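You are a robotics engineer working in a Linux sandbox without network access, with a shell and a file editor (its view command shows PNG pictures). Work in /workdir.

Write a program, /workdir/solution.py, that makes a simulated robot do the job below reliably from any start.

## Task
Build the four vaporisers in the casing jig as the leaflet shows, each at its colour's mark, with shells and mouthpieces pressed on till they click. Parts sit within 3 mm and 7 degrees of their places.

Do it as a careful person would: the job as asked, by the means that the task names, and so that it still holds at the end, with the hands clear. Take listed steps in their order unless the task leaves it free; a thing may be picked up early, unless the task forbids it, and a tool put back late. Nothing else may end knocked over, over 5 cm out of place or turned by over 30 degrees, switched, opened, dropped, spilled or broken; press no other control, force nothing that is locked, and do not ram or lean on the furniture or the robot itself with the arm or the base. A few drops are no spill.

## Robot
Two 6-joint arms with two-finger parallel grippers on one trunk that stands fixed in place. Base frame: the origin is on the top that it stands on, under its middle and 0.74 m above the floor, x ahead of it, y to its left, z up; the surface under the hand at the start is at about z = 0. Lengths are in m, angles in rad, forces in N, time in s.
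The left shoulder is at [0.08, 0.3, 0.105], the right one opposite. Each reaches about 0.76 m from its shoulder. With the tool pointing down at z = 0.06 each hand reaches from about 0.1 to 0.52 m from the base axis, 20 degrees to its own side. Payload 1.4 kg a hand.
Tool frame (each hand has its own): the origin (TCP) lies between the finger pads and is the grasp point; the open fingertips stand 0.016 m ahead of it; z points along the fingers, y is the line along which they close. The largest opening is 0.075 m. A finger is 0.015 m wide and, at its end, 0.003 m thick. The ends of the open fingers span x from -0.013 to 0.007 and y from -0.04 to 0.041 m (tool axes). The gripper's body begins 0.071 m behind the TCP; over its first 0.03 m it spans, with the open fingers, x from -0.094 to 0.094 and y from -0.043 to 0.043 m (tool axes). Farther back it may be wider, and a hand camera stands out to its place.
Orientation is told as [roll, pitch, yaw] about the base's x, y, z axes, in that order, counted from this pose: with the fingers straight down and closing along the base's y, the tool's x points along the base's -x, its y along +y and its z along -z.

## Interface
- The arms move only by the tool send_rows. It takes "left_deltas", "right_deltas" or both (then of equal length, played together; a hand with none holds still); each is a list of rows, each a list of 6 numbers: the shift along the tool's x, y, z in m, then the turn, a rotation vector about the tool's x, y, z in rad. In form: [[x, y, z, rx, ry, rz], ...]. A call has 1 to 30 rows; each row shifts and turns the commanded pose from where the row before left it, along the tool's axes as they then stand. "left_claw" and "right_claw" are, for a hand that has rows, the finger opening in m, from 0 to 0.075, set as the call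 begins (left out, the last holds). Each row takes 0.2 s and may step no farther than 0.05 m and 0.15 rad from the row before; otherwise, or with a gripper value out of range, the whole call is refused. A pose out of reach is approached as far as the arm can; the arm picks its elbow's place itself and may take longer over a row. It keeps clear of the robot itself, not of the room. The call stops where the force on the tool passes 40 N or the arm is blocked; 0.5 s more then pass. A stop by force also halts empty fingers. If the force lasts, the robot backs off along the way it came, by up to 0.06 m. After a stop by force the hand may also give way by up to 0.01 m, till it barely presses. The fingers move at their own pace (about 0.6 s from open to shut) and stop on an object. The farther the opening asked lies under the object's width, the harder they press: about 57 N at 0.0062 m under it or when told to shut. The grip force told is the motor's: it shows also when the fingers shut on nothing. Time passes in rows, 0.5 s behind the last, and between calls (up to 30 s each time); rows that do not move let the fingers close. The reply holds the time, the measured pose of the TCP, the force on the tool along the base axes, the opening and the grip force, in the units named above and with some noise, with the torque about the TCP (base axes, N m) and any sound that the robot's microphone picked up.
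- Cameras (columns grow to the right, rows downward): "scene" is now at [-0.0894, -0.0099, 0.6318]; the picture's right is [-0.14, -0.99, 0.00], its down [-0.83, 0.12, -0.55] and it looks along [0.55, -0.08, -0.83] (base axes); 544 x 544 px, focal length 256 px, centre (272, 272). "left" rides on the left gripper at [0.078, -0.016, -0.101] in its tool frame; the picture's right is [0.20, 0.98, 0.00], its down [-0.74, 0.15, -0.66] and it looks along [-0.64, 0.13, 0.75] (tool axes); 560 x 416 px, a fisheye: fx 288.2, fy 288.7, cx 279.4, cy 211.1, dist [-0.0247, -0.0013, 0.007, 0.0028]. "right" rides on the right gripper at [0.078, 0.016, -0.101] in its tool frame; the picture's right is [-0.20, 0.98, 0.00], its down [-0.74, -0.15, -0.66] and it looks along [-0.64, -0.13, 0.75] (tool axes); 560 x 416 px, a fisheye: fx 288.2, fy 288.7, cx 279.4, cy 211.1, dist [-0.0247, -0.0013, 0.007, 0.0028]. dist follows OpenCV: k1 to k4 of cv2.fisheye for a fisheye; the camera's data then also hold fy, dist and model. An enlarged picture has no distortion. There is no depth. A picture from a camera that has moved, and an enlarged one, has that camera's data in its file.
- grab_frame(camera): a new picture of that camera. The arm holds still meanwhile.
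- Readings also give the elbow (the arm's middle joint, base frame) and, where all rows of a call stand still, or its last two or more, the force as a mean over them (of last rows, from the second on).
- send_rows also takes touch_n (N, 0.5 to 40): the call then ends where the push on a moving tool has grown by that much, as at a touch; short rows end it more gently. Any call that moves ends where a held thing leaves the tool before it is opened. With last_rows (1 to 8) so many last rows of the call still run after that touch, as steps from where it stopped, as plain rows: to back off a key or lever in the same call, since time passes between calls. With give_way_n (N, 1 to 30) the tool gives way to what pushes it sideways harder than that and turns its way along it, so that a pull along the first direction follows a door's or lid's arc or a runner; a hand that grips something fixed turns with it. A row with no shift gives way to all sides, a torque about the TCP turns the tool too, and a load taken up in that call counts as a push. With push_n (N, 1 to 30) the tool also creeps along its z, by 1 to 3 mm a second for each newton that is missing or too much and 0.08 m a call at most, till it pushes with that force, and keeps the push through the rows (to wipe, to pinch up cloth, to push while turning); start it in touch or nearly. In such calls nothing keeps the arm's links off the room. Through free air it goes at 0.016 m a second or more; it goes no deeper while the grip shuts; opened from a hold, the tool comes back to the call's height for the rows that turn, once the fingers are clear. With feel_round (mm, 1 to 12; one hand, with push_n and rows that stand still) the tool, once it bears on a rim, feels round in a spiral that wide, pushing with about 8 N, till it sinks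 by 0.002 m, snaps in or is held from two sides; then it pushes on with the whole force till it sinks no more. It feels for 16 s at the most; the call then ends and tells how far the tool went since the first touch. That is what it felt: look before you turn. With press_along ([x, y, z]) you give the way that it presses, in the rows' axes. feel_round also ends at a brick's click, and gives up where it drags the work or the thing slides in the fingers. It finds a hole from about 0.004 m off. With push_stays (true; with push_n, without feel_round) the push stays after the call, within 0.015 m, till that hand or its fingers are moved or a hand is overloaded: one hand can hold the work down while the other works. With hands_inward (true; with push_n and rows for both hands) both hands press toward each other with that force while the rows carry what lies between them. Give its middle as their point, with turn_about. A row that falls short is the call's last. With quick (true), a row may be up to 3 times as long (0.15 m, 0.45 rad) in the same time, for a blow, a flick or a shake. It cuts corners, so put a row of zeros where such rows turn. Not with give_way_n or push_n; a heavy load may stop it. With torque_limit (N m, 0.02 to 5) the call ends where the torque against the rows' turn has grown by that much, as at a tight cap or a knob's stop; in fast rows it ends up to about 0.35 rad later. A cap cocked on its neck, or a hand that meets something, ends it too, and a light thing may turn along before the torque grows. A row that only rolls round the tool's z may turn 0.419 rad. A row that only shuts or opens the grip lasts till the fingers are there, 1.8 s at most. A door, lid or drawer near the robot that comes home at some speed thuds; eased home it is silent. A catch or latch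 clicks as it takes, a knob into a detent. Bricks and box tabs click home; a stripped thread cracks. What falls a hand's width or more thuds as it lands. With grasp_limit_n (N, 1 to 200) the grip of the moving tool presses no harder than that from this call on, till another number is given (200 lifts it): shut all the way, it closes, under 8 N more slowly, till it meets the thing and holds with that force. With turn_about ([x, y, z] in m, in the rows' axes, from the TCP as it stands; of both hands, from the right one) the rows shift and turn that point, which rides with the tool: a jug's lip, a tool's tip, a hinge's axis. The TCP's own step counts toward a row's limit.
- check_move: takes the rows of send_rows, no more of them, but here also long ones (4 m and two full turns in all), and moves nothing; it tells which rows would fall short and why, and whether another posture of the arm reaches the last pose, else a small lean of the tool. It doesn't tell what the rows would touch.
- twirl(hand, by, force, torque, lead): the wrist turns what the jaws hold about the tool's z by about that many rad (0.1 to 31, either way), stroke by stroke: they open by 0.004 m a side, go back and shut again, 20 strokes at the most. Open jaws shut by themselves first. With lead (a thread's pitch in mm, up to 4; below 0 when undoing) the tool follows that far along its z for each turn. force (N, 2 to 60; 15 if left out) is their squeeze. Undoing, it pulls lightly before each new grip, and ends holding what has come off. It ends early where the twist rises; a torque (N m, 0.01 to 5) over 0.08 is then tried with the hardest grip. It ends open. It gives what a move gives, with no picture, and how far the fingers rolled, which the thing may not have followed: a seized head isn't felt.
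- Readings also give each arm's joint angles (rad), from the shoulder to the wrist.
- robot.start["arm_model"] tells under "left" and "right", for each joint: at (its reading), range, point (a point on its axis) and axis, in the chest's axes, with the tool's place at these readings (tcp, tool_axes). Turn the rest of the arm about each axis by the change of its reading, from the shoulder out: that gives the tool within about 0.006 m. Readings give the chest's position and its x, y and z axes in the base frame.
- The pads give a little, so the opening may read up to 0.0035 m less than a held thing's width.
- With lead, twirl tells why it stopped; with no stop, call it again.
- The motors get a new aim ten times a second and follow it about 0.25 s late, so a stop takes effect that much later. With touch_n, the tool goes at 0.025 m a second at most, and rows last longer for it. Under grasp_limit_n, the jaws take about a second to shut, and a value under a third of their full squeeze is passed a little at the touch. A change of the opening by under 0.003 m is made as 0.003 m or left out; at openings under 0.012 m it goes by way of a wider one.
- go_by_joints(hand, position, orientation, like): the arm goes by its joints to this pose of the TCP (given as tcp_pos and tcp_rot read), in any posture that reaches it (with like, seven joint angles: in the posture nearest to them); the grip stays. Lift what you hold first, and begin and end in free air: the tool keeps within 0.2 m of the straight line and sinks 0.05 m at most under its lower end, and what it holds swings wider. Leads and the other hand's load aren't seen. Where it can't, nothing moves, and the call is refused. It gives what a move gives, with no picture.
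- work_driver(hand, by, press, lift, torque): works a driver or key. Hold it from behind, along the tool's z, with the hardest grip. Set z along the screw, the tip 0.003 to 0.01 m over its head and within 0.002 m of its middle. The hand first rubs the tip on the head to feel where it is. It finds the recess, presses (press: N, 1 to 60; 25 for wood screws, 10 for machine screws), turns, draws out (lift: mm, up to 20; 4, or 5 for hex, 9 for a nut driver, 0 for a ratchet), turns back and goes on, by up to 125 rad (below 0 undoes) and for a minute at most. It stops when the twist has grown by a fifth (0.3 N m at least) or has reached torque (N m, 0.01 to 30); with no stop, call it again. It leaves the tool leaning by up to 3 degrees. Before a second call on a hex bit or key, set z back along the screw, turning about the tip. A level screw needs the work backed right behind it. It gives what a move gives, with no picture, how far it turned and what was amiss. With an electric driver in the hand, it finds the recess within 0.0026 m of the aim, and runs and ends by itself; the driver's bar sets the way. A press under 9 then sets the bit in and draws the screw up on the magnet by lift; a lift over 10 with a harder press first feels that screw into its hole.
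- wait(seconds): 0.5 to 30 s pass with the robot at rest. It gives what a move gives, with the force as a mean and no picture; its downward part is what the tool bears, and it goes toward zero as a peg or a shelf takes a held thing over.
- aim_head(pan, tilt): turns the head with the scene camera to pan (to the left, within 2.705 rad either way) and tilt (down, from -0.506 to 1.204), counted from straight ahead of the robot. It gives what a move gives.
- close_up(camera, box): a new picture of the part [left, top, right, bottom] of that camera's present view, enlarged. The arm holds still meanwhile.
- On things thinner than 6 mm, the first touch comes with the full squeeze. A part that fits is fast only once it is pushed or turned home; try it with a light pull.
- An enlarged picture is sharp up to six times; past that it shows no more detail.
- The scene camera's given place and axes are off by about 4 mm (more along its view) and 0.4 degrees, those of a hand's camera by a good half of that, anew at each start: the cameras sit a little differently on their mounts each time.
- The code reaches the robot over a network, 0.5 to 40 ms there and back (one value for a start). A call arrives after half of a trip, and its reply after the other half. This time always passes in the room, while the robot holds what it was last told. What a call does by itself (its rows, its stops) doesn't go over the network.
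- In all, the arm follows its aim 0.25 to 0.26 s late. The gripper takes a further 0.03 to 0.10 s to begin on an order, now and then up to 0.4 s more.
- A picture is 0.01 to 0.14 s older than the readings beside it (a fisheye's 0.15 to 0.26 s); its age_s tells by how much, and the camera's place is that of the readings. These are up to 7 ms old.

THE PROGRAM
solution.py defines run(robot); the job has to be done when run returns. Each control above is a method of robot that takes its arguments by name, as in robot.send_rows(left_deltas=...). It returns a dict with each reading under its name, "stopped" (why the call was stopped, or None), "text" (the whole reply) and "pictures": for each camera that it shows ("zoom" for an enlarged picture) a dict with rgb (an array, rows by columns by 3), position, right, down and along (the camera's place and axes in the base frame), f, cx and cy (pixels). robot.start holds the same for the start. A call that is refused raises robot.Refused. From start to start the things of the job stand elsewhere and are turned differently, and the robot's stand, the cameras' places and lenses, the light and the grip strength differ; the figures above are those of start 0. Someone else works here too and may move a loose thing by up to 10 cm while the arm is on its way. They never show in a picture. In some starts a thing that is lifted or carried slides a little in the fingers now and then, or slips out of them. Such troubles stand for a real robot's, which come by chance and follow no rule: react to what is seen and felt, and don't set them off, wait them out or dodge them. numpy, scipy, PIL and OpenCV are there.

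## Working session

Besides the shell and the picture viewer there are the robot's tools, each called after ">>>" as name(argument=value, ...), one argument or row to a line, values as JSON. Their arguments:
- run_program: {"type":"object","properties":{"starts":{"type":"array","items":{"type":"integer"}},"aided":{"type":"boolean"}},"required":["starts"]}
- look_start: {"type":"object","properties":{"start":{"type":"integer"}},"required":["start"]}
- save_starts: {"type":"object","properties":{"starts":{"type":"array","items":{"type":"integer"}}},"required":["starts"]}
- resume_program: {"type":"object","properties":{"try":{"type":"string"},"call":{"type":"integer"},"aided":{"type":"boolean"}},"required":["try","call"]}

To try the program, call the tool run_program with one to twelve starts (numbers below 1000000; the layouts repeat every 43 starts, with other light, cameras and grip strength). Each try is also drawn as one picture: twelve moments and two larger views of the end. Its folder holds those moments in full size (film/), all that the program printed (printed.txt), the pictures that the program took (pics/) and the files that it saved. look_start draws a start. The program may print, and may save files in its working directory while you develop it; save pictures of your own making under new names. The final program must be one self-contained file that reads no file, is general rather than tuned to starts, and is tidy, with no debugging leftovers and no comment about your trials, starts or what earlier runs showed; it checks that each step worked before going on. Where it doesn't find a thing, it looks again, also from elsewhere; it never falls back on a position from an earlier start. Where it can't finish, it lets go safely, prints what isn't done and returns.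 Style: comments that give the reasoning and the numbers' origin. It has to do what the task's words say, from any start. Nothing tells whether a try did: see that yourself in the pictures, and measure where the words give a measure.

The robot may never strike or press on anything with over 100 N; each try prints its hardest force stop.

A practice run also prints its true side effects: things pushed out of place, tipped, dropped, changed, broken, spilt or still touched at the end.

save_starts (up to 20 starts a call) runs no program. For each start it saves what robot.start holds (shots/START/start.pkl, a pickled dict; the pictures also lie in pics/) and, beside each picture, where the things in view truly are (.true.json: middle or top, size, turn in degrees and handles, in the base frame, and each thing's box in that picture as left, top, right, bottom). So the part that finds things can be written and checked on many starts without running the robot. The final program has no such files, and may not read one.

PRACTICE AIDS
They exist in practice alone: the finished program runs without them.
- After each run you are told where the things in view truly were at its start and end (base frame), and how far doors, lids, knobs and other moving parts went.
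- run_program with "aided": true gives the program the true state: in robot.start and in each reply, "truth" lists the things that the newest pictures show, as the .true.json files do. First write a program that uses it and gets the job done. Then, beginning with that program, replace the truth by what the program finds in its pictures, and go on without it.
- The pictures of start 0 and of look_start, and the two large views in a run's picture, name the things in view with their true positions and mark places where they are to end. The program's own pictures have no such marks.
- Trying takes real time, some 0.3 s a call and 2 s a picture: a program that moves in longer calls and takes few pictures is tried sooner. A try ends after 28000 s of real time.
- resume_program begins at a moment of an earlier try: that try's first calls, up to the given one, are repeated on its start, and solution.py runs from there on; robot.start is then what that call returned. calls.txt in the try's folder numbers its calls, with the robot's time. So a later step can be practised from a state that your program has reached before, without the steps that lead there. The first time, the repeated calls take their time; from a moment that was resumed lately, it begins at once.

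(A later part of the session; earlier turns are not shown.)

```bash
cd /workdir; cat src/f_arm.py
```

```text
from e_find import *  # DEV

# ---------------------------------------------------------------------------
# The arms. Links and ranges are those of robot.start["arm_model"]; all six joints
# stand at zero with the arm straight up, and functions take stacks of postures.
# ---------------------------------------------------------------------------
AXES = (2, 1, 1, 1, 0, 2)
LINKS = np.array([(0, 0, 0), (20, 0, 0), (0, 0, 264), (-60, 0, 245), (0, 0, 73.9), (0, 0, 0)]) * MM
FLANGE = shift(44 * MM, 0, 166.4 * MM)
KINK = np.arctan2(60, 245)  # the elbow's angle when the arm is stretched
# Each range is cut short of its stop, and the elbow's of the stretched arm.
LOWEST = np.array([-2.5, -1.45, KINK + 0.25, -1.5, -1.42, -2.0])
HIGHEST = np.array([2.5, 1.95, 2.98, 1.5, 1.42, 2.0])
PARKED = np.array([0, -0.45, 1.3, 0.9, 0, 0])  # folded high over its own foot
# Rough weights (link, place along it in m, kg): only the way they bend the joints counts.
WEIGHTS = ((1, 0.13, 1.2), (2, 0.13, 1.0), (3, 0.05, 0.45), (4, 0.0, 0.4), (5, 0.07, 0.7))
REACH = np.array([0.4, 0.45, 0.35, 0.26, 0.24, 0.13])  # about how far a radian of each joint moves the hand
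WIDE = 75 * MM
EMPTY = 3 * MM  # the thinnest thing held, a squeezed seal, keeps the jaws 6 mm apart


class Trouble(Exception):
    """A step went wrong in a way that a new look at the bench may mend."""


def link_frames(foot, Q):
    """The pose of each link and, last, of the tool."""
    frames, T = [], foot
    for j, axis in enumerate(AXES):
        a, b = (axis + 1) % 3, (axis + 2) % 3
        M = np.zeros(Q.shape[:-1] + (4, 4)) + shift(*LINKS[j])
        M[..., a, a] = M[..., b, b] = np.cos(Q[..., j])
        M[..., b, a] = np.sin(Q[..., j])
        M[..., a, b] = -M[..., b, a]
        T = T @ M
        frames.append(T)
    return frames + [T @ FLANGE]


def joints_for(foot, T):
    """The joint angles that put the tool at T; NaN where it is too far."""
    T = inv(foot) @ T
    R = T[..., :3, :3]
    wrist = T[..., :3, 3] - R @ FLANGE[:3, 3]
    swing = np.arctan2(wrist[..., 1], wrist[..., 0])
    c, s = np.cos(swing)[..., None], np.sin(swing)[..., None]
    outward, across = c * R[..., 0, :] + s * R[..., 1, :], c * R[..., 1, :] - s * R[..., 0, :]
    pitch = (np.arctan2(outward[..., 2], R[..., 2, 2]) + 1) % (2 * np.pi) - 1
    x = np.hypot(wrist[..., 0], wrist[..., 1]) - LINKS[1, 0] - LINKS[4, 2] * np.sin(pitch)
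    z = wrist[..., 2] - LINKS[4, 2] * np.cos(pitch)
    upper, fore = LINKS[2, 2], norm(LINKS[3])
    cosine = (x * x + z * z - upper ** 2 - fore ** 2) / (2 * upper * fore)
    bend = np.arccos(np.where(np.abs(cosine) <= 1, cosine, np.nan))
    shoulder = np.arctan2(x, z) - np.arctan2(fore * np.sin(bend), upper + fore * np.cos(bend))
    return np.stack([swing, shoulder, bend + KINK, pitch - shoulder - bend - KINK,
                     -np.arcsin(np.clip(across[..., 2], -1, 1)), np.arctan2(across[..., 0], across[..., 1])], -1)


def gravity_torques(Q):
    """What the arm's weight puts on the four middle joints (N m)."""
    frames = link_frames(np.eye(4), Q)
    torques = np.zeros(Q.shape[:-1] + (4,))
    for link, along, mass in WEIGHTS:
        for j in range(1, min(link, 4) + 1):
            lever = frames[link][..., :3, 3] + along * frames[link][..., :3, 2] - frames[j][..., :3, 3]
            axis = frames[j][..., :3, AXES[j]]
            torques[..., j - 1] += 9.81 * mass * (lever[..., 0] * axis[..., 1] - lever[..., 1] * axis[..., 0])
    return torques


def levers(frames, P):
    """For each joint, the torque that a unit of force at point P puts on it, as a row."""
    return np.stack([np.cross(F[..., :3, axis], P - F[..., :3, 3]) for F, axis in zip(frames, AXES)], -2)


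def between(A, B, step, turn=0.1):
    """Poses on the straight way from A to B, without A."""
    d = gap(A, B)
    n = max(1, int(np.ceil(max(norm(d[:3]) / step, norm(d[3:]) / turn))))
    return [nudge(A, d * k / n) for k in range(1, n + 1)]


class Arm:
    """One arm, with what its camera has taught about where its readings are wrong.

    `errors` holds the nudge of the foot (6), the joints' offsets (6), the give of the four
    middle joints under the arm's weight (4) and the nudge of the camera on its mount (6);
    `doubt` is their covariance. Postures and poses are true ones unless called readings.
    """

    # The offsets give the 2 to 6 degrees that the hand is said to be off; most of it is in the wrist.
    DOUBT = np.diag(np.r_[np.array([6, 6, 3]) * MM, np.array([0.4, 0.4, 0.6, 1, 1, 1.2, 3, 3, 3]) * DEG,
                          np.array([0.04, 0.04, 0.2, 0.5]) * DEG, [2.5 * MM] * 3, [0.3 * DEG] * 3] ** 2)
    GIVE = np.array([0.05, 0.05, 0.35, 0.9]) * DEG  # per N m, seen as the camera's sag over many postures
    # N m per rad: from the force read against the command's lead, with the fingers on the bench.
    STIFFNESS = np.array([300, 260, 300, 13, 13, 10])
    REST = spread(0.7, 0.2)  # what this model leaves unexplained

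    def __init__(self, robot, hand):
        self.robot, self.hand, self.reply = robot, hand, robot.start
        self.side = 1 if hand == "left" else -1
        self.errors, self.doubt = np.r_[np.zeros(12), self.GIVE, np.zeros(6)], self.DOUBT.copy()
        self.read_foot = shift(0.06, 0.3 * self.side, 0.105)
        picture = robot.start["pictures"][hand]
        self.gains = white_balance(picture["rgb"])
        self.lens = View(picture, self.gains)
        self.told_mount = inv(self.reading) @ self.lens.C
        self.aim = self.reading  # the commanded pose, by dead reckoning
        self.free_lead = np.zeros(6)
        self.opening = WIDE
        self.held = None  # the part in the fingers
        self.gripped = self.in_hand = None  # its pose in the tool's frame, as it was gripped and as it was seen
        self.seen_well = 0.0  # how sharply it was seen so
        self.sounds, self.calibrated = [], False
        self.barred = np.zeros((0, 6))  # postures that the robot would not take

    def read(self, name):
        return self.reply[f"{self.hand}_{name}"]

    @property
    def reading(self):
        roll, pitch, yaw = self.read("tcp_rot")
        return pose(rz(yaw) @ ry(pitch) @ rx(roll) @ DOWN, self.read("tcp_pos"))

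    @property
    def force(self):
        return np.array(self.reply.get(f"{self.hand}_mean force", self.read("ft_force")))

    @property
    def foot(self):
        return nudge(self.read_foot, self.errors[:6])

    @property
    def mount(self):
        return nudge(self.told_mount, self.errors[16:])

    @property
    def posture(self):
        Q = joints_for(self.read_foot, self.reading)
        return Q + self.bend(Q, self.errors)

    @property
    def tool(self):
        return link_frames(self.foot, self.posture)[-1]

    @property
    def load(self):
        """The shape of the held part. The pads give by 1.3 mm under the full grip of about 52 N."""
        if self.held.kind is SEAL:
            width = self.read("gripper_width") + (0.4 + 0.017 * self.read("grasp_force")) * MM
            return squeezed_seal(int(np.abs(self.gripped[1, :2]).argmax()), round(width, 4))
        return self.held.shape

    @property
    def carried(self):
        """The pose of the held part."""
        return self.tool @ self.in_hand

    @staticmethod
    def bend(Q, errors):
        """True joint angles less their readings."""
        bend = np.zeros(Q.shape) + errors[6:12]
        bend[..., 1:5] += errors[12:16] * gravity_torques(Q)
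        return bend

    def camera(self, errors=None, Q=None):
        """The camera's pose, at the present or other joint readings."""
        errors = self.errors if errors is None else errors
        Q = joints_for(self.read_foot, self.reading) if Q is None else Q
        tool = link_frames(nudge(self.read_foot, errors[:6]), Q + self.bend(Q, errors))[-1]
        return tool @ nudge(self.told_mount, errors[16:])

    def as_read(self, Q):
        return Q - self.bend(Q - self.bend(Q, self.errors), self.errors)

    def from_barred(self, Q):
        """How far postures are from the nearest barred one, counted as at the hand."""
        return np.linalg.norm((Q[..., None, :] - self.barred) * REACH, axis=-1).min(-1, initial=1.0)

    def strain(self, Q):
        """0 for an easy posture, 1 or more at the ends of the joints' ranges, inf beyond them.
        With elbow and wrist folded tight, the robot often finds the arm too near its own body."""
        folded = ramp(Q[..., 2] + Q[..., 3], 3.35, 3.8) + 4 * ramp(-self.from_barred(Q), -0.15, -0.05)
        Q = Q - self.errors[6:12]
        spare = np.minimum(Q - LOWEST, HIGHEST - Q).min(-1)
        return np.where(spare > 0, ramp(-spare, -0.25, 0) ** 2 + folded, np.inf)

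    # -- Moving ---------------------------------------------------------------

    def send(self, poses, opening=None, retreat=True, **options):
        """Commands the poses one per row; returns why the arm stopped short, or None."""
        if opening is not None:
            self.opening = float(np.clip(opening, 0, WIDE))
            options[f"{self.hand}_claw"] = self.opening
        origin = self.aim
        for first in range(0, len(poses), 30):
            start, chunk = self.aim, poses[first:first + 30]
            steps = [inv(A) @ B for A, B in zip([start, *chunk], chunk)]
            rows = [[float(x) for x in (*D[:3, 3], *rotvec(D[:3, :3]))] for D in steps]
            self.reply = self.robot.send_rows(**{f"{self.hand}_deltas": rows}, **options)
            self.aim, text = chunk[-1], self.reply["text"]
            self.sounds += [word for word in ("snap", "click", "thud") if word in text]
            dev.reply(self)  # DEV
            short = re.search(r"out of reach.*?row (\d+)", text)
            why = self.reply["stopped"] or (short and "out of reach")
            if why and "row's line" in text:
                way = gap(start, self.aim)
                share = (self.reading - start)[:3, 3] @ way[:3] / (way[:3] @ way[:3] + 1e-12)
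                self.aim = nudge(start, way * min(share, 1))
            elif why or "push_n" in options:
                self.aim = self.reading
            if self.held and ("left the tool" in text or self.read("gripper_width") < EMPTY):
                part, self.held = self.held, None
                part.lose(apply(self.tool @ self.in_hand, part.shape.centre))
                raise Trouble(f"the {part.name} slipped out of the {self.hand} hand")
            if short and retreat:  # that posture is barred, and two rows back there is room to go round it
                row = first + int(short[1]) - 1
                Q = joints_for(self.read_foot, np.array([poses[row], self.reading]))
                Q = Q[np.isnan(Q[0]).any() * 1]
                self.barred = np.vstack([self.barred, Q + self.bend(Q, self.errors)])
                way = [self.aim, *[origin, *poses][max(row - 1, 0):row + 1][::-1]]
                self.send([T for A, B in zip(way, way[1:]) for T in between(A, B, 0.03)], retreat=False)
            if why:
                return why
        return None

    def stay(self, rows=1, opening=None, **options):
        return self.send([self.aim] * rows, opening, **options)

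    def follow(self, path, opening=None):
        """Goes through true postures, one per row."""
        lag = gap(self.aim, self.reading)
        if norm(lag[:3]) > 4 * MM or norm(lag[3:]) > 1.5 * DEG:  # more than friction explains
            self.aim = self.reading
        poses = [self.aim]
        for T in link_frames(self.read_foot, self.as_read(np.array(path)))[-1]:
            poses += between(poses[-1], T, 0.049, 0.148)
        why = self.send(poses[1:] + poses[-1:], opening)
        if why:
            raise Trouble(f"the {self.hand} arm stopped on its way: {why}")

    def reading_for(self, T):
        Q = joints_for(self.foot, T)
        if np.isnan(Q).any():
            raise Trouble(f"the {self.hand} arm is too short")
        return link_frames(self.read_foot, self.as_read(Q))[-1]

    def line(self, *stops, start=None, step=12 * MM, opening=None, rest=0, **options):
        """Goes straight from stop to stop. The command keeps its present lead over the tool, which
        counts as being at `start` if that is given: so it does not pull at what guides it."""
        poses, start = [self.aim], self.reading if start is None else self.reading_for(start)
        for T in stops:
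            poses += between(poses[-1], nudge(self.aim, gap(start, self.reading_for(T))), step)
        return self.send(poses[1:] + poses[-1:] * rest, opening, **options)

    def bear(self, point, newtons):
        """Presses down harder on a point by so much, without pushing it sideways.

        Each joint is a spring, so its command has to lead by its torque over its stiffness.
        """
        Q = joints_for(self.read_foot, self.reading)
        torques = -newtons * levers(link_frames(self.foot, self.posture), point)[:, 2]
        lead = gap(self.reading, link_frames(self.read_foot, Q + torques / self.STIFFNESS)[-1])
        poses = between(self.aim, nudge(self.aim, lead), 2 * MM)
        return self.send(poses + poses[-1:])

    def ease(self):
        """Takes the push off: the command goes back to the lead that it had in free air."""
        return self.send(between(self.aim, nudge(self.reading, self.free_lead), 4 * MM))

    def sink(self, T, depths, limit=3.5):
        """From pose T, goes down to each depth in turn till it meets something; True if it has.

        The arm gives by about 4 N for each mm, so short steps keep the touch gentle. The robot's
        own stop at a touch is fooled by the joints' friction, and shifts the hand sideways.
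        """
        for above, depth in zip([0, *depths], depths):
            guard = dict(touch_n=12) if depth - above > 4 * MM else {}
            why = self.line(shift(z=-depth) @ T, start=shift(z=-above) @ T, step=5 * MM if guard else 1.3 * MM, **guard)
            dev.say("      sink %.1f" % (depth / MM), dev.six(gap(T, self.tool)), self.force)  # DEV
            if why or self.force[2] > limit:
                return True
        return False

    def settle(self, T, near=0.5 * MM, tries=3):
        """Friction leaves each move off by about 0.5 mm, at random: tries again till it is near."""
        for _ in range(tries):
            off = gap(self.tool, T) * [1, 1, 0.6, 1, 1, 1]
            if norm(off[:3]) < near and norm(off[3:]) < 0.7 * DEG:
                break
            self.line(T)
        self.free_lead = gap(self.reading, self.aim)

    # -- Looking --------------------------------------------------------------

    def look(self, points=None, margin=0.0):
        """A picture that holds the points with a margin, enlarged if they allow it."""
        C, side = self.camera(), np.inf
        if points is not None:
            P = apply(inv(C), points)
            uv = self.lens.project(P)
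            side = max(np.ptp(uv, axis=0).max() + 2 * margin * self.lens.f[0] / norm(P.mean(0)), 100)
        if side > self.lens.size.min():
            picture = self.robot.grab_frame(camera=self.hand)["pictures"][self.hand]
        else:
            low = np.clip((uv.min(0) + uv.max(0) - side) / 2, 0, self.lens.size - side)
            box = [float(x) for x in (*low, *(low + side))]
            picture = self.robot.close_up(camera=self.hand, box=box)["pictures"]["zoom"]
        self.gains = white_balance(picture["rgb"], self.gains)
        return View(picture, self.gains, C)

    def screens(self):
        """The fingers and what they hold, as things that hide others from the camera."""
        things = [Thing("fingers", fingers_shape(round(self.read("gripper_width"), 4)), self.tool)]
        return things + ([Thing("load", self.load, self.carried)] if self.held else [])

    def slopes(self, seen):
        """How a pose in the camera's frame, seen(errors), changes with each of the errors."""
        now = seen(self.errors)
        return np.stack([gap(now, seen(self.errors + 1e-5 * e)) for e in np.eye(len(self.errors))], 1) / 1e-5

    def learn(self, slopes, prior, guess, fit):
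        """A Kalman step on the errors, from a fit that began at guess +- prior."""
        lever = self.doubt @ slopes.T
        self.errors = self.errors + lever @ np.linalg.solve(prior, gap(guess, fit.T))
        self.doubt = self.doubt - lever @ np.linalg.solve(np.eye(6) + fit.info @ prior, fit.info) @ lever.T
        self.doubt = (self.doubt + self.doubt.T) / 2
        self.doubt[:16, :16] += 5e-4 * self.DOUBT[:16, :16]  # never grow too sure of a rough model

    def learn_mount(self):
        """Finds the camera's place on the hand from the fingers' outline; True if that worked."""
        fingers = self.screens()[0]
        view = self.look(apply(fingers.T, np.vstack([p.corners for p in fingers.shape.pieces[1::3]])), 22 * MM)
        slopes = self.slopes(lambda errors: inv(nudge(self.told_mount, errors[16:])))
        guess, prior = inv(self.mount), slopes @ self.doubt @ slopes.T + spread(0.2, 0.1)
        slack = 1.5 * MM + 3 * np.sqrt(prior[0, 0])
        fit = Fit(view, fingers.shape, guess, prior, slack=slack)
        dev.fit(view, fit, "fingers")  # DEV
        if fit.support > 0.6:
            self.learn(slopes, prior, guess, fit)
        return fit.support > 0.6

    def find(self, view, shape, T, doubt, others, trust=0.65):
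        """Fits a thing that is believed at T +- doubt, and learns from it if the fit is good.

        The result's `world` is where this arm has to go to meet the thing, its own errors
        included, and `doubt` the covariance of that.
        """
        Q = joints_for(self.read_foot, self.reading)
        slopes = self.slopes(lambda errors: inv(self.camera(errors, Q)) @ T)
        back = inv(self.camera())
        R = turn6(back[:3, :3])
        guess, prior = back @ T, slopes @ self.doubt @ slopes.T + self.REST + R @ doubt @ R.T
        slack = 1.5 * MM + 2.5 * np.sqrt(prior[0, 0] + prior[1, 1])
        others = [(o.shape, back @ o.T) for o in list(others) + self.screens()]
        fit = best_fit(view, shape, guess, prior, others, slack)
        off = gap(guess, fit.T)
        fit.surprise = float(np.sqrt(off @ np.linalg.solve(prior, off)))
        if fit.support > trust and fit.count > 40 and fit.surprise < 5:
            self.learn(slopes, prior, guess, fit)
        view.C = self.camera()
        fit.world = view.C @ fit.T
        fit.doubt = R.T @ np.linalg.inv(fit.info + np.linalg.inv(prior)) @ R
        return fit
```

```bash
cd /workdir; cat src/i_hands.py
```

```text
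from h_bench import *  # DEV


# ---------------------------------------------------------------------------
# Handling: taking a part, setting it down, and building it in.
# ---------------------------------------------------------------------------
# Where a part that catches on an edge is tried next, in mm along and across the camera's
# view. Along it the pictures tell least.
PECKS = np.array([(0, 0), (0, 0), (1.2, 0), (-1.2, 0), (0, 0.9), (0, -0.9), (2.3, 0), (-2.3, 0),
                  (1.2, 1.2), (-1.2, -1.2), (1.2, -1.2), (-1.2, 1.2)]) * MM


class Hands(Bench):
    # -- Loose parts ------------------------------------------------------------

    def fit_loose(self, arm, part, margin):
        view = arm.look(apply(part.T, part.shape.corners), margin)
        T, others = part.T, self.near(part.middle, part)
        if not part.kind.symmetric:
            marks = [facing(view, part, arm.find(view, part.shape, way, part.doubt, others, trust=np.inf),
                            others + arm.screens()) for way in (T, T @ HALF_TURN)]
            dev.say("   facing %.2f %.2f" % tuple(marks))  # DEV
            T = T @ HALF_TURN if marks[1] > marks[0] + 0.03 else T
        fit = arm.find(view, part.shape, T, part.doubt, others, trust=0.75)
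        dev.fit(view, fit, part.name)  # DEV
        dev.say("   sharp %.2f surprise %.1f" % (fit.sharpness, fit.surprise), dev.six(gap(T, fit.world)))  # DEV
        return fit

    def sight(self, arm, part, margin=16 * MM):
        """Finds where this arm will meet a loose part. One that lies as was thought has a support
        of 0.75 or more; otherwise it is sought all round that place, in any pose."""
        believed = Thing(part.name, part.shape, part.T)
        fit = self.fit_loose(arm, part, margin)
        if fit.support < 0.75:
            view = arm.look(apply(part.T, part.shape.corners), 70 * MM)
            for askew in (False, True):
                part.lose(believed.middle)
                self.search(view, self.robot_screens() + arm.screens(), norm(believed.middle - view.C[:3, 3]), [part], askew)
                dev.scene(view, [part], self.parts)  # DEV
                if part.T is not None:
                    fit = max(fit, self.fit_loose(arm, part, margin), key=lambda f: f.sharpness)
                if fit.support > 0.75:
                    break
        if fit.support < 0.6:
            self.misread.append(believed)
            part.lose(believed.middle)
            raise Trouble(f"the {part.name} is not where it was seen")
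        part.T, part.doubt = fit.world, fit.doubt + spread(1, 0.5)

    # -- The part in the hand ---------------------------------------------------

    def feel_load(self, arm, view, others):
        """Measures how the held part sits in the fingers; True if it is seen there.

        It can slide down between them, and swing a little about the line that they close along. But
        it seldom does, while glossy sides and a white ground often make a wrong pose fit fairly well:
        so the pose that it had is given up only for one that fits clearly better.
        """
        M, back = inv(arm.mount), inv(view.C)
        others = [(t.shape, back @ t.T) for t in others] + [(arm.screens()[0].shape, M)]
        pinch, R = TIP / 2 * UP, turn6(M[:3, :3])
        down = np.r_[-arm.tool[2, :3] * [1, 0, 1], 0, 0, 0]

        def fit_from(start, T, shifts, turns, slide, slack):
            lever = np.eye(6)
            lever[:3, 3:] = -skew(T[:3, 3] - pinch)
            prior = lever @ spread(shifts, turns) @ lever.T + np.outer(down, down) * slide ** 2
            return Fit(view, arm.load, M @ T, R @ prior @ R.T, others, slack, M @ start)

        def swung(degrees):
            return shift(*pinch) @ pose(ry(degrees * DEG)) @ shift(*-pinch) @ arm.in_hand

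        # Each fit is tied to the grip, since errors along the line of sight would add up from fit to fit.
        tries = ((1 * MM,) if arm.seen_well else (1 * MM, 2 * MM, 5 * MM))
        fit = max((fit_from(arm.in_hand, arm.gripped, [1, 0.5, 1], [1, 2, 1], MM, slack) for slack in tries),
                  key=lambda f: f.evidence)
        if fit.support < 0.8:
            starts = [nudge(arm.in_hand, down * by * MM) for by in (0, 2, 4, 8)] + [swung(a) for a in (-7, 7)]
            moved = max((fit_from(T, arm.in_hand, [1.5, 0.5, 1.5], [1, 5, 1], 5 * MM, slack)
                         for T in starts for slack in (2 * MM, 6 * MM)[:1 + (T is starts[0])]), key=lambda f: f.evidence)
            dev.say("   still %.2f %.2f %.0f moved %.2f %.2f %.0f" % (fit.support, fit.sharpness, fit.evidence, moved.support, moved.sharpness, moved.evidence), dev.six(gap(fit.T, moved.T)))  # DEV
            if moved.support > 0.6 and moved.evidence > fit.evidence + 0.15 * max(fit.count, 100):
                fit, arm.gripped, arm.seen_well = moved, arm.mount @ moved.T, 0.0
        dev.say("   in hand", dev.six(gap(arm.gripped, arm.mount @ fit.T)), "step", dev.six(gap(arm.in_hand, arm.mount @ fit.T)), "sharp %.2f" % fit.sharpness)  # DEV
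        view.load_fit = fit  # DEV
        seen = fit.support > (0.35 if arm.seen_well else 0.5)
        if seen and fit.sharpness > arm.seen_well - 0.12:
            arm.in_hand, arm.seen_well = arm.mount @ fit.T, max(arm.seen_well, fit.sharpness)
        return seen

    def check_load(self, arm):
        view = arm.look(apply(arm.carried, arm.load.corners), 14 * MM)
        seen = self.feel_load(arm, view, self.near(arm.tool[:3, 3]))
        dev.fit(view, view.load_fit, "held")  # DEV
        return seen

    @staticmethod
    def shifted(move, times=1):
        """Whether the part has moved in the fingers by more than the move's clearances allow for."""
        return not move.begun and not within(move.G, inv(move.arm.in_hand), TIP * UP, times * 4 * MM, times * 6)

    def take(self, move):
        """Grips and lifts a part; leaves it alone if it turns out to lie otherwise than was planned for."""
        arm, part, planned = move.arm, move.part, move.part.T
        self.go(arm, planned @ move.G @ shift(z=-BACK), move.opening)
        self.sight(arm, part)
        if not within(planned, part.T, part.shape.centre, 7 * MM, 9):
            return
        tool = part.T @ move.G
        blocked = arm.line(tool @ shift(z=-0.8 * BACK), tool @ shift(z=-2 * MM), step=8 * MM) or norm(arm.force) > 9
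        if not blocked:
            arm.settle(tool, 0.7 * MM)
            pinched = inv(arm.tool) @ part.T @ shift(z=move.height)
            dev.say("   closing", dev.six(gap(inv(move.G), inv(arm.tool) @ part.T)), arm.force)  # DEV
            arm.stay(opening=0.0, grasp_limit_n=part.kind.squeeze)
        width = arm.read("gripper_width")
        dev.say("   width %.1f of %.1f" % (width / MM, move.width / MM), arm.read("grasp_force"), arm.force)  # DEV
        if blocked or not move.width / 2 < width < move.width + 3 * MM:
            arm.stay(opening=move.opening)
            arm.line(arm.tool @ shift(z=-BACK), step=8 * MM, rest=1)
            part.doubt = part.doubt + spread(2, 2)
            raise Trouble(f"the fingers missed the {part.name}")
        # The jaws have centred the part and squared it up between them.
        meant = inv(move.G) @ shift(z=move.height)
        arm.gripped = arm.in_hand = nudge(meant, gap(meant, pinched) * [1, 0, 1, 0, 1, 0]) @ shift(z=-move.height)
        arm.held, arm.seen_well = part, 0.0
        if not move.begun:
            arm.line(shift(z=LIFT) @ arm.tool, step=8 * MM, rest=1)
            if not self.check_load(arm):
                raise Trouble(f"the {part.name} does not sit in the fingers as it should")

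    @staticmethod
    def let_go(move):
        arm = move.arm
        move.part.T, arm.held = arm.carried, None
        arm.stay(opening=move.release)
        if arm.read("gripper_width") < move.release - 2 * MM:  # a finger bears on something and would drag it along
            arm.stay(opening=move.width + 2 * MM)
        arm.line(arm.tool @ shift(z=-BACK), step=8 * MM, rest=1)

    def set_down(self, move):
        """Lowers the held part till it touches, lets it go, and sees how it has come to rest."""
        arm, part = move.arm, move.part
        self.go(arm, shift(z=LIFT) @ move.target @ inv(arm.in_hand))
        height = 3 * MM if self.check_load(arm) else LIFT
        if self.shifted(move):
            return
        dev.checkpoint("over place " + part.name, self)  # DEV
        over = shift(z=height) @ move.target @ inv(arm.in_hand)
        arm.line(over, step=8 * MM)
        arm.settle(over, 1.5 * MM)
        arm.sink(arm.tool, np.arange(2 * MM, height + 12 * MM, 1.5 * MM), 2.5)
        arm.ease()
        self.let_go(move)
        part.T, part.doubt, part.clicked = move.rest, spread([2.5, 2.5, 0.7], [1, 1, 4]), False
        self.sight(arm, part, 25 * MM)

    def abandon(self, arm):
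        """The last resort: lowers the held part onto whatever is under it, and opens the hand."""
        part = arm.held
        low = min(apply(arm.carried, arm.load.corners)[:, 2].min(), arm.tool[2, 3])
        arm.line(shift(z=-low - 5 * MM) @ arm.tool, step=5 * MM, touch_n=8)
        arm.held = None
        part.lose(arm.carried[:3, 3])
        arm.stay(opening=arm.read("gripper_width") + 12 * MM)
        arm.line(shift(z=LIFT) @ arm.tool @ shift(z=-BACK), step=8 * MM, rest=1)

    # -- Parts in the jig -------------------------------------------------------

    def view_nest(self, arm, nest, points):
        """A picture with the jig in it, which tells where the camera truly is. Returns it with the
        move from true poses to the poses that this arm has to go to for them."""
        view = arm.look(np.vstack([points, nest.T[:3, 3]]), 42 * MM)
        fit = arm.find(view, JIG, self.jig.T, np.zeros((6, 6)), self.things(self.jig))
        view.jig_fit = fit  # DEV
        dev.say("   jig", dev.six(gap(self.jig.T, fit.world)), "sd", dev.six(np.sqrt(np.diag(fit.doubt))))  # DEV
        local = fit.world @ inv(self.jig.T) if fit.support > 0.5 else np.eye(4)
        view.C = inv(local) @ view.C
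        view.screens = [Thing(t.name, t.shape, inv(local) @ t.T) for t in arm.screens()]
        return view, local

    def measure(self, view, nest, part, T, doubt, slack=4 * MM):
        """Fits a part that stands in a nest; doubt is in its own axes."""
        inside = nest.parts[2] if part.kind is SEAL else None
        others = [Thing(t.name, open_shell(t.paint), t.T) if t is inside else t for t in self.near(T[:3, 3], part)]
        R = turn6(T[:3, :3])
        fit = locate(view, part.shape, T, R @ doubt @ R.T + spread(0.25, 0.15), others + view.screens, slack)
        fit.mark = facing(view, part, fit, others + view.screens) if part.kind is CORE else 0.0
        return fit

    def seated(self, view, nest, part):
        """Whether a part sits in its place in the nest; if so, notes just how."""
        kind, seat = part.kind, nest.seats(part.kind)[0]
        doubt = spread([0.8, 0.6, 0.8], [0.6, 0.6, 1.5]) if kind is CORE else spread(1, [0.7, 0.7, 2.5])
        fit = self.measure(view, nest, part, seat, doubt)
        dev.fit(view, [view.jig_fit, fit], "built")  # DEV
        dev.say("   built", dev.own(seat, fit.world), "mark %.2f" % fit.mark, dev.truth(part.name))  # DEV
        # Much of a core's outline is white on white.
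        if fit.support < (0.42 if kind is CORE else 0.55) or not within(seat, fit.world, part.shape.centre, 3.5 * MM, 6):
            return False
        if shows_through(view, part.shape, fit, self.jig, self.near(seat[:3, 3], part) + view.screens) > 0.55:
            return False
        if kind is CORE and fit.mark < max(self.measure(view, nest, part, seat @ HALF_TURN, doubt).mark - 0.1, -0.5):
            return False
        part.T = shift(z=seat[2, 3] - fit.world[2, 3]) @ fit.world
        part.doubt = spread([0.5, 0.5, 0.8], [0.3, 0.3, 0.8])
        return True

    def aim(self, move, nest, lips):
        """Looks at the held part and at what it goes onto. For each of the lips, returns the pose
        that this arm has to bring it down towards for it to pass."""
        arm, kind = move.arm, move.part.kind
        view, local = self.view_nest(arm, nest, apply(arm.carried, arm.load.corners))
        if not self.feel_load(arm, view, self.near(nest.T[:3, 3])):
            raise Trouble(f"the {move.part.name} does not sit in the fingers as it should")
        fits = [view.jig_fit, view.load_fit]  # DEV
        goals = {}
        for lip in lips:
            edge = nest.T @ shift(z=lip)
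            # A shell goes over the core, which may lean, and only then onto the cap.
            base = next((part for part in nest.parts[2::-1] if kind is not SHELL or lip > 0.02 or part.kind is CAP), None)
            if base:
                fit = self.measure(view, nest, base, base.T, base.doubt)
                fits.append(fit)  # DEV
                dev.say("   base", dev.six(gap(base.T, fit.world)))  # DEV
                if fit.count > 80 and fit.support < 0.3 and not move.begun:
                    dev.fit(view, fits, "aim")  # DEV
                    raise Trouble(f"the {base.name} is no longer in its place")
                edge = (fit.world if fit.support > 0.55 else base.T) @ shift(z=kind.level + lip - base.kind.level)
            goals[lip] = local @ shift(z=edge[2, 3] - lip - nest.T[2, 3]) @ nest.under(edge, move.target)
        dev.fit(view, fits, "aim")  # DEV
        return goals

    def depths(self, move, lip):
        """The steps down from 2 mm over a lip: short ones past it, then on till the part must have met
        its seat. Fingers that open inside the shell wedge in it, so with a seal they stay over its rim."""
        kind, end = move.part.kind, -4.5 * MM
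        if lip != kind.lips[-1]:
            end = lip - 5.5 * MM
        elif kind is SEAL:
            fingers = placed(inv(move.arm.in_hand), hand_balls(move.release, 1))
            end = max(lip + MM - (fingers[:, 2] - fingers[:, 3]).min(), -MM)
        steps, total = np.r_[3, 4.5, 6, 8:30:2] * MM, lip + 2 * MM - end
        return [*steps[steps < total - 0.7 * MM], total]

    @staticmethod
    def press(arm, point):
        """Presses harder and harder till it clicks; True if it has. Such fits take up to 30 N."""
        for _ in range(14):
            if "snap" in arm.sounds or arm.force[2] > 34 or arm.bear(point, 4):
                break
            dev.say("      press", dev.six(gap(pose(arm.carried[:3, :3], point), arm.carried)), arm.force.round(1), arm.sounds)  # DEV
        return "snap" in arm.sounds

    def pass_lip(self, move, nest, goals, lips):
        """Brings the held part down past the first of its lips; past the last, on till it is home."""
        arm, kind = move.arm, move.part.kind
        lip, last, presses = lips[0], len(lips) == 1, 0
        for tried, peck in enumerate(PECKS):
            height = gap(goals[lip], arm.carried)[2]
            if tried == 0 and height < lip - 2 * MM:  # it was gripped where it already stood
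                met = not last or arm.sink(arm.tool, np.arange(2 * MM, max(height, 0) + 5 * MM, 2 * MM))
            else:
                if height < lip - 2 * MM:
                    arm.line(shift(z=lip - height) @ arm.tool, step=4 * MM)
                guard = dict(touch_n=12) if height > lip + 30 * MM else {}
                if arm.line(shift(z=lip + 4 * MM) @ goals[lip] @ inv(arm.in_hand), step=5 * MM, rest=1, **guard):
                    break
                if tried < 2 or tried % 2 == 0:
                    goals.update(self.aim(move, nest, lips))
                    if self.shifted(move, 2):
                        break
                along = unit((goals[lip] - arm.camera())[:3, 3] * [1, 1, 0])
                offset = peck[0] * along + peck[1] * np.cross(UP, along) + (lip + 2 * MM) * UP
                over = shift(*offset) @ goals[lip] @ inv(arm.in_hand)
                if arm.line(over):
                    break
                arm.settle(over)
                dev.say("   peck", tried, dev.own(goals[lip], arm.carried), arm.force)  # DEV
                met = arm.sink(over, self.depths(move, lip))
            height = gap(goals[lip], arm.carried)[2]
            dev.say("   lowered", met, "lip %.1f" % (lip / MM), dev.own(goals[lip], arm.carried), arm.force)  # DEV
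            # Heights are seen to about 2 mm.
            if not met or height < min(lip - 2.3 * MM, 5 * MM if last else np.inf):
                if not last and met:
                    arm.ease()
                if not (last and kind.clicks) or self.press(arm, goals[lip][:3, 3]):
                    return
                presses += 1
            arm.ease()
            if presses == 2:
                break
        raise Trouble(f"the {move.part.name} does not go home")

    def build_in(self, move, nest):
        """Puts the held part in its place, lets it go and checks it."""
        arm, part, kind = move.arm, move.part, move.part.kind
        if not move.begun:
            self.go(arm, shift(z=kind.rise + HOVER) @ move.target @ inv(arm.in_hand))
        dev.checkpoint("hover " + part.name, self)  # DEV
        try:
            goals = self.aim(move, nest, kind.lips)
            if self.shifted(move):
                return
            arm.sounds = []
            for k in range(len(kind.lips)):
                self.pass_lip(move, nest, goals, kind.lips[k:])
        except Trouble:
            nest.doubtful = True
            if arm.held:
                arm.ease()
                height = gap(move.target, arm.carried)[2]
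                # Pulled off again, it might take the others along; let go, it finds its own way straight.
                if kind.clicks and not move.begun and height < 0.8 * kind.lips[0] - 2 * MM:
                    self.let_go(move)
                    part.lose()
                else:
                    arm.line(shift(z=kind.rise + HOVER - height) @ arm.tool, step=6 * MM, rest=1)
            raise
        part.clicked = kind.clicks
        arm.ease()
        dev.versus(arm, "in")  # DEV
        self.let_go(move)
        view, _ = self.view_nest(arm, nest, apply(move.target, part.shape.corners))
        if not self.seated(view, nest, part):
            nest.doubtful = True
            part.lose()
            raise Trouble(f"the {part.name} is not seen in its place")
        nest.parts.append(part)
        dev.checkpoint("built " + part.name, self)  # DEV

    def inspect(self, nest):
        """Finds out with a hand's camera what truly stands in a nest. A part is taken to have left
        its place only if two views say so."""
        kind = nest.kind or MOUTHPIECE
        corners = apply(nest.seats(kind)[0], next(iter(kind.shapes.values())).corners)
        points = np.vstack([corners[::len(corners) // 30], apply(self.jig.T, JIG.points[::40])])
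        others = [t for t in self.things(self.jig) if t not in nest.parts]
        for last in (False, True):
            arm = self.go_and_see(corners.mean(0), (0.17, 0.22), points, self.rng.random(len(points)), others)
            if arm is None:
                raise Trouble("no hand can look at the jig")
            view, _ = self.view_nest(arm, nest, corners)
            part = next((p for p in self.missing() if nest.takes(p)), None)
            if part and self.on_its_way(view, nest, part):
                break
            if not nest.parts or self.seated(view, nest, nest.parts[-1]):
                if part is None or last:
                    break
            elif last:
                nest.parts.pop().lose()
                while nest.parts and not self.seated(view, nest, nest.parts[-1]):
                    nest.parts.pop().lose()
        nest.doubtful = False

    def on_its_way(self, view, nest, part):
        """Seeks a missing part in its seat and on the way down to it; True if it is there."""
        kind = part.kind
        if self.seated(view, nest, part):
            if part.clicked or not kind.clicks:
                nest.parts.append(part)
            return True
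        heights = np.arange(3 * MM, kind.lips[0] + 4 * MM, (3 + 3 * (kind is SHELL)) * MM)
        ways = [pose(rx(a * DEG)) @ turn for a in ((0,) if kind is SHELL else (0, 15, -15))
                for turn in [np.eye(4), HALF_TURN][:2 - kind.symmetric]]
        fits = [self.measure(view, nest, part, nest.seats(kind)[0] @ shift(z=height) @ way, spread(2.5, 6), 5 * MM)
                for height in heights for way in ways]
        fit = max(fits, key=lambda f: f.sharpness + f.mark)
        dev.fit(view, fit, "on its way")  # DEV
        dev.say("   at", dev.own(nest.seats(kind)[0], fit.world))  # DEV
        if fit.support > 0.7:
            part.T, part.doubt, part.clicked = fit.world, spread(1.5, 2), False
        return fit.support > 0.7
```

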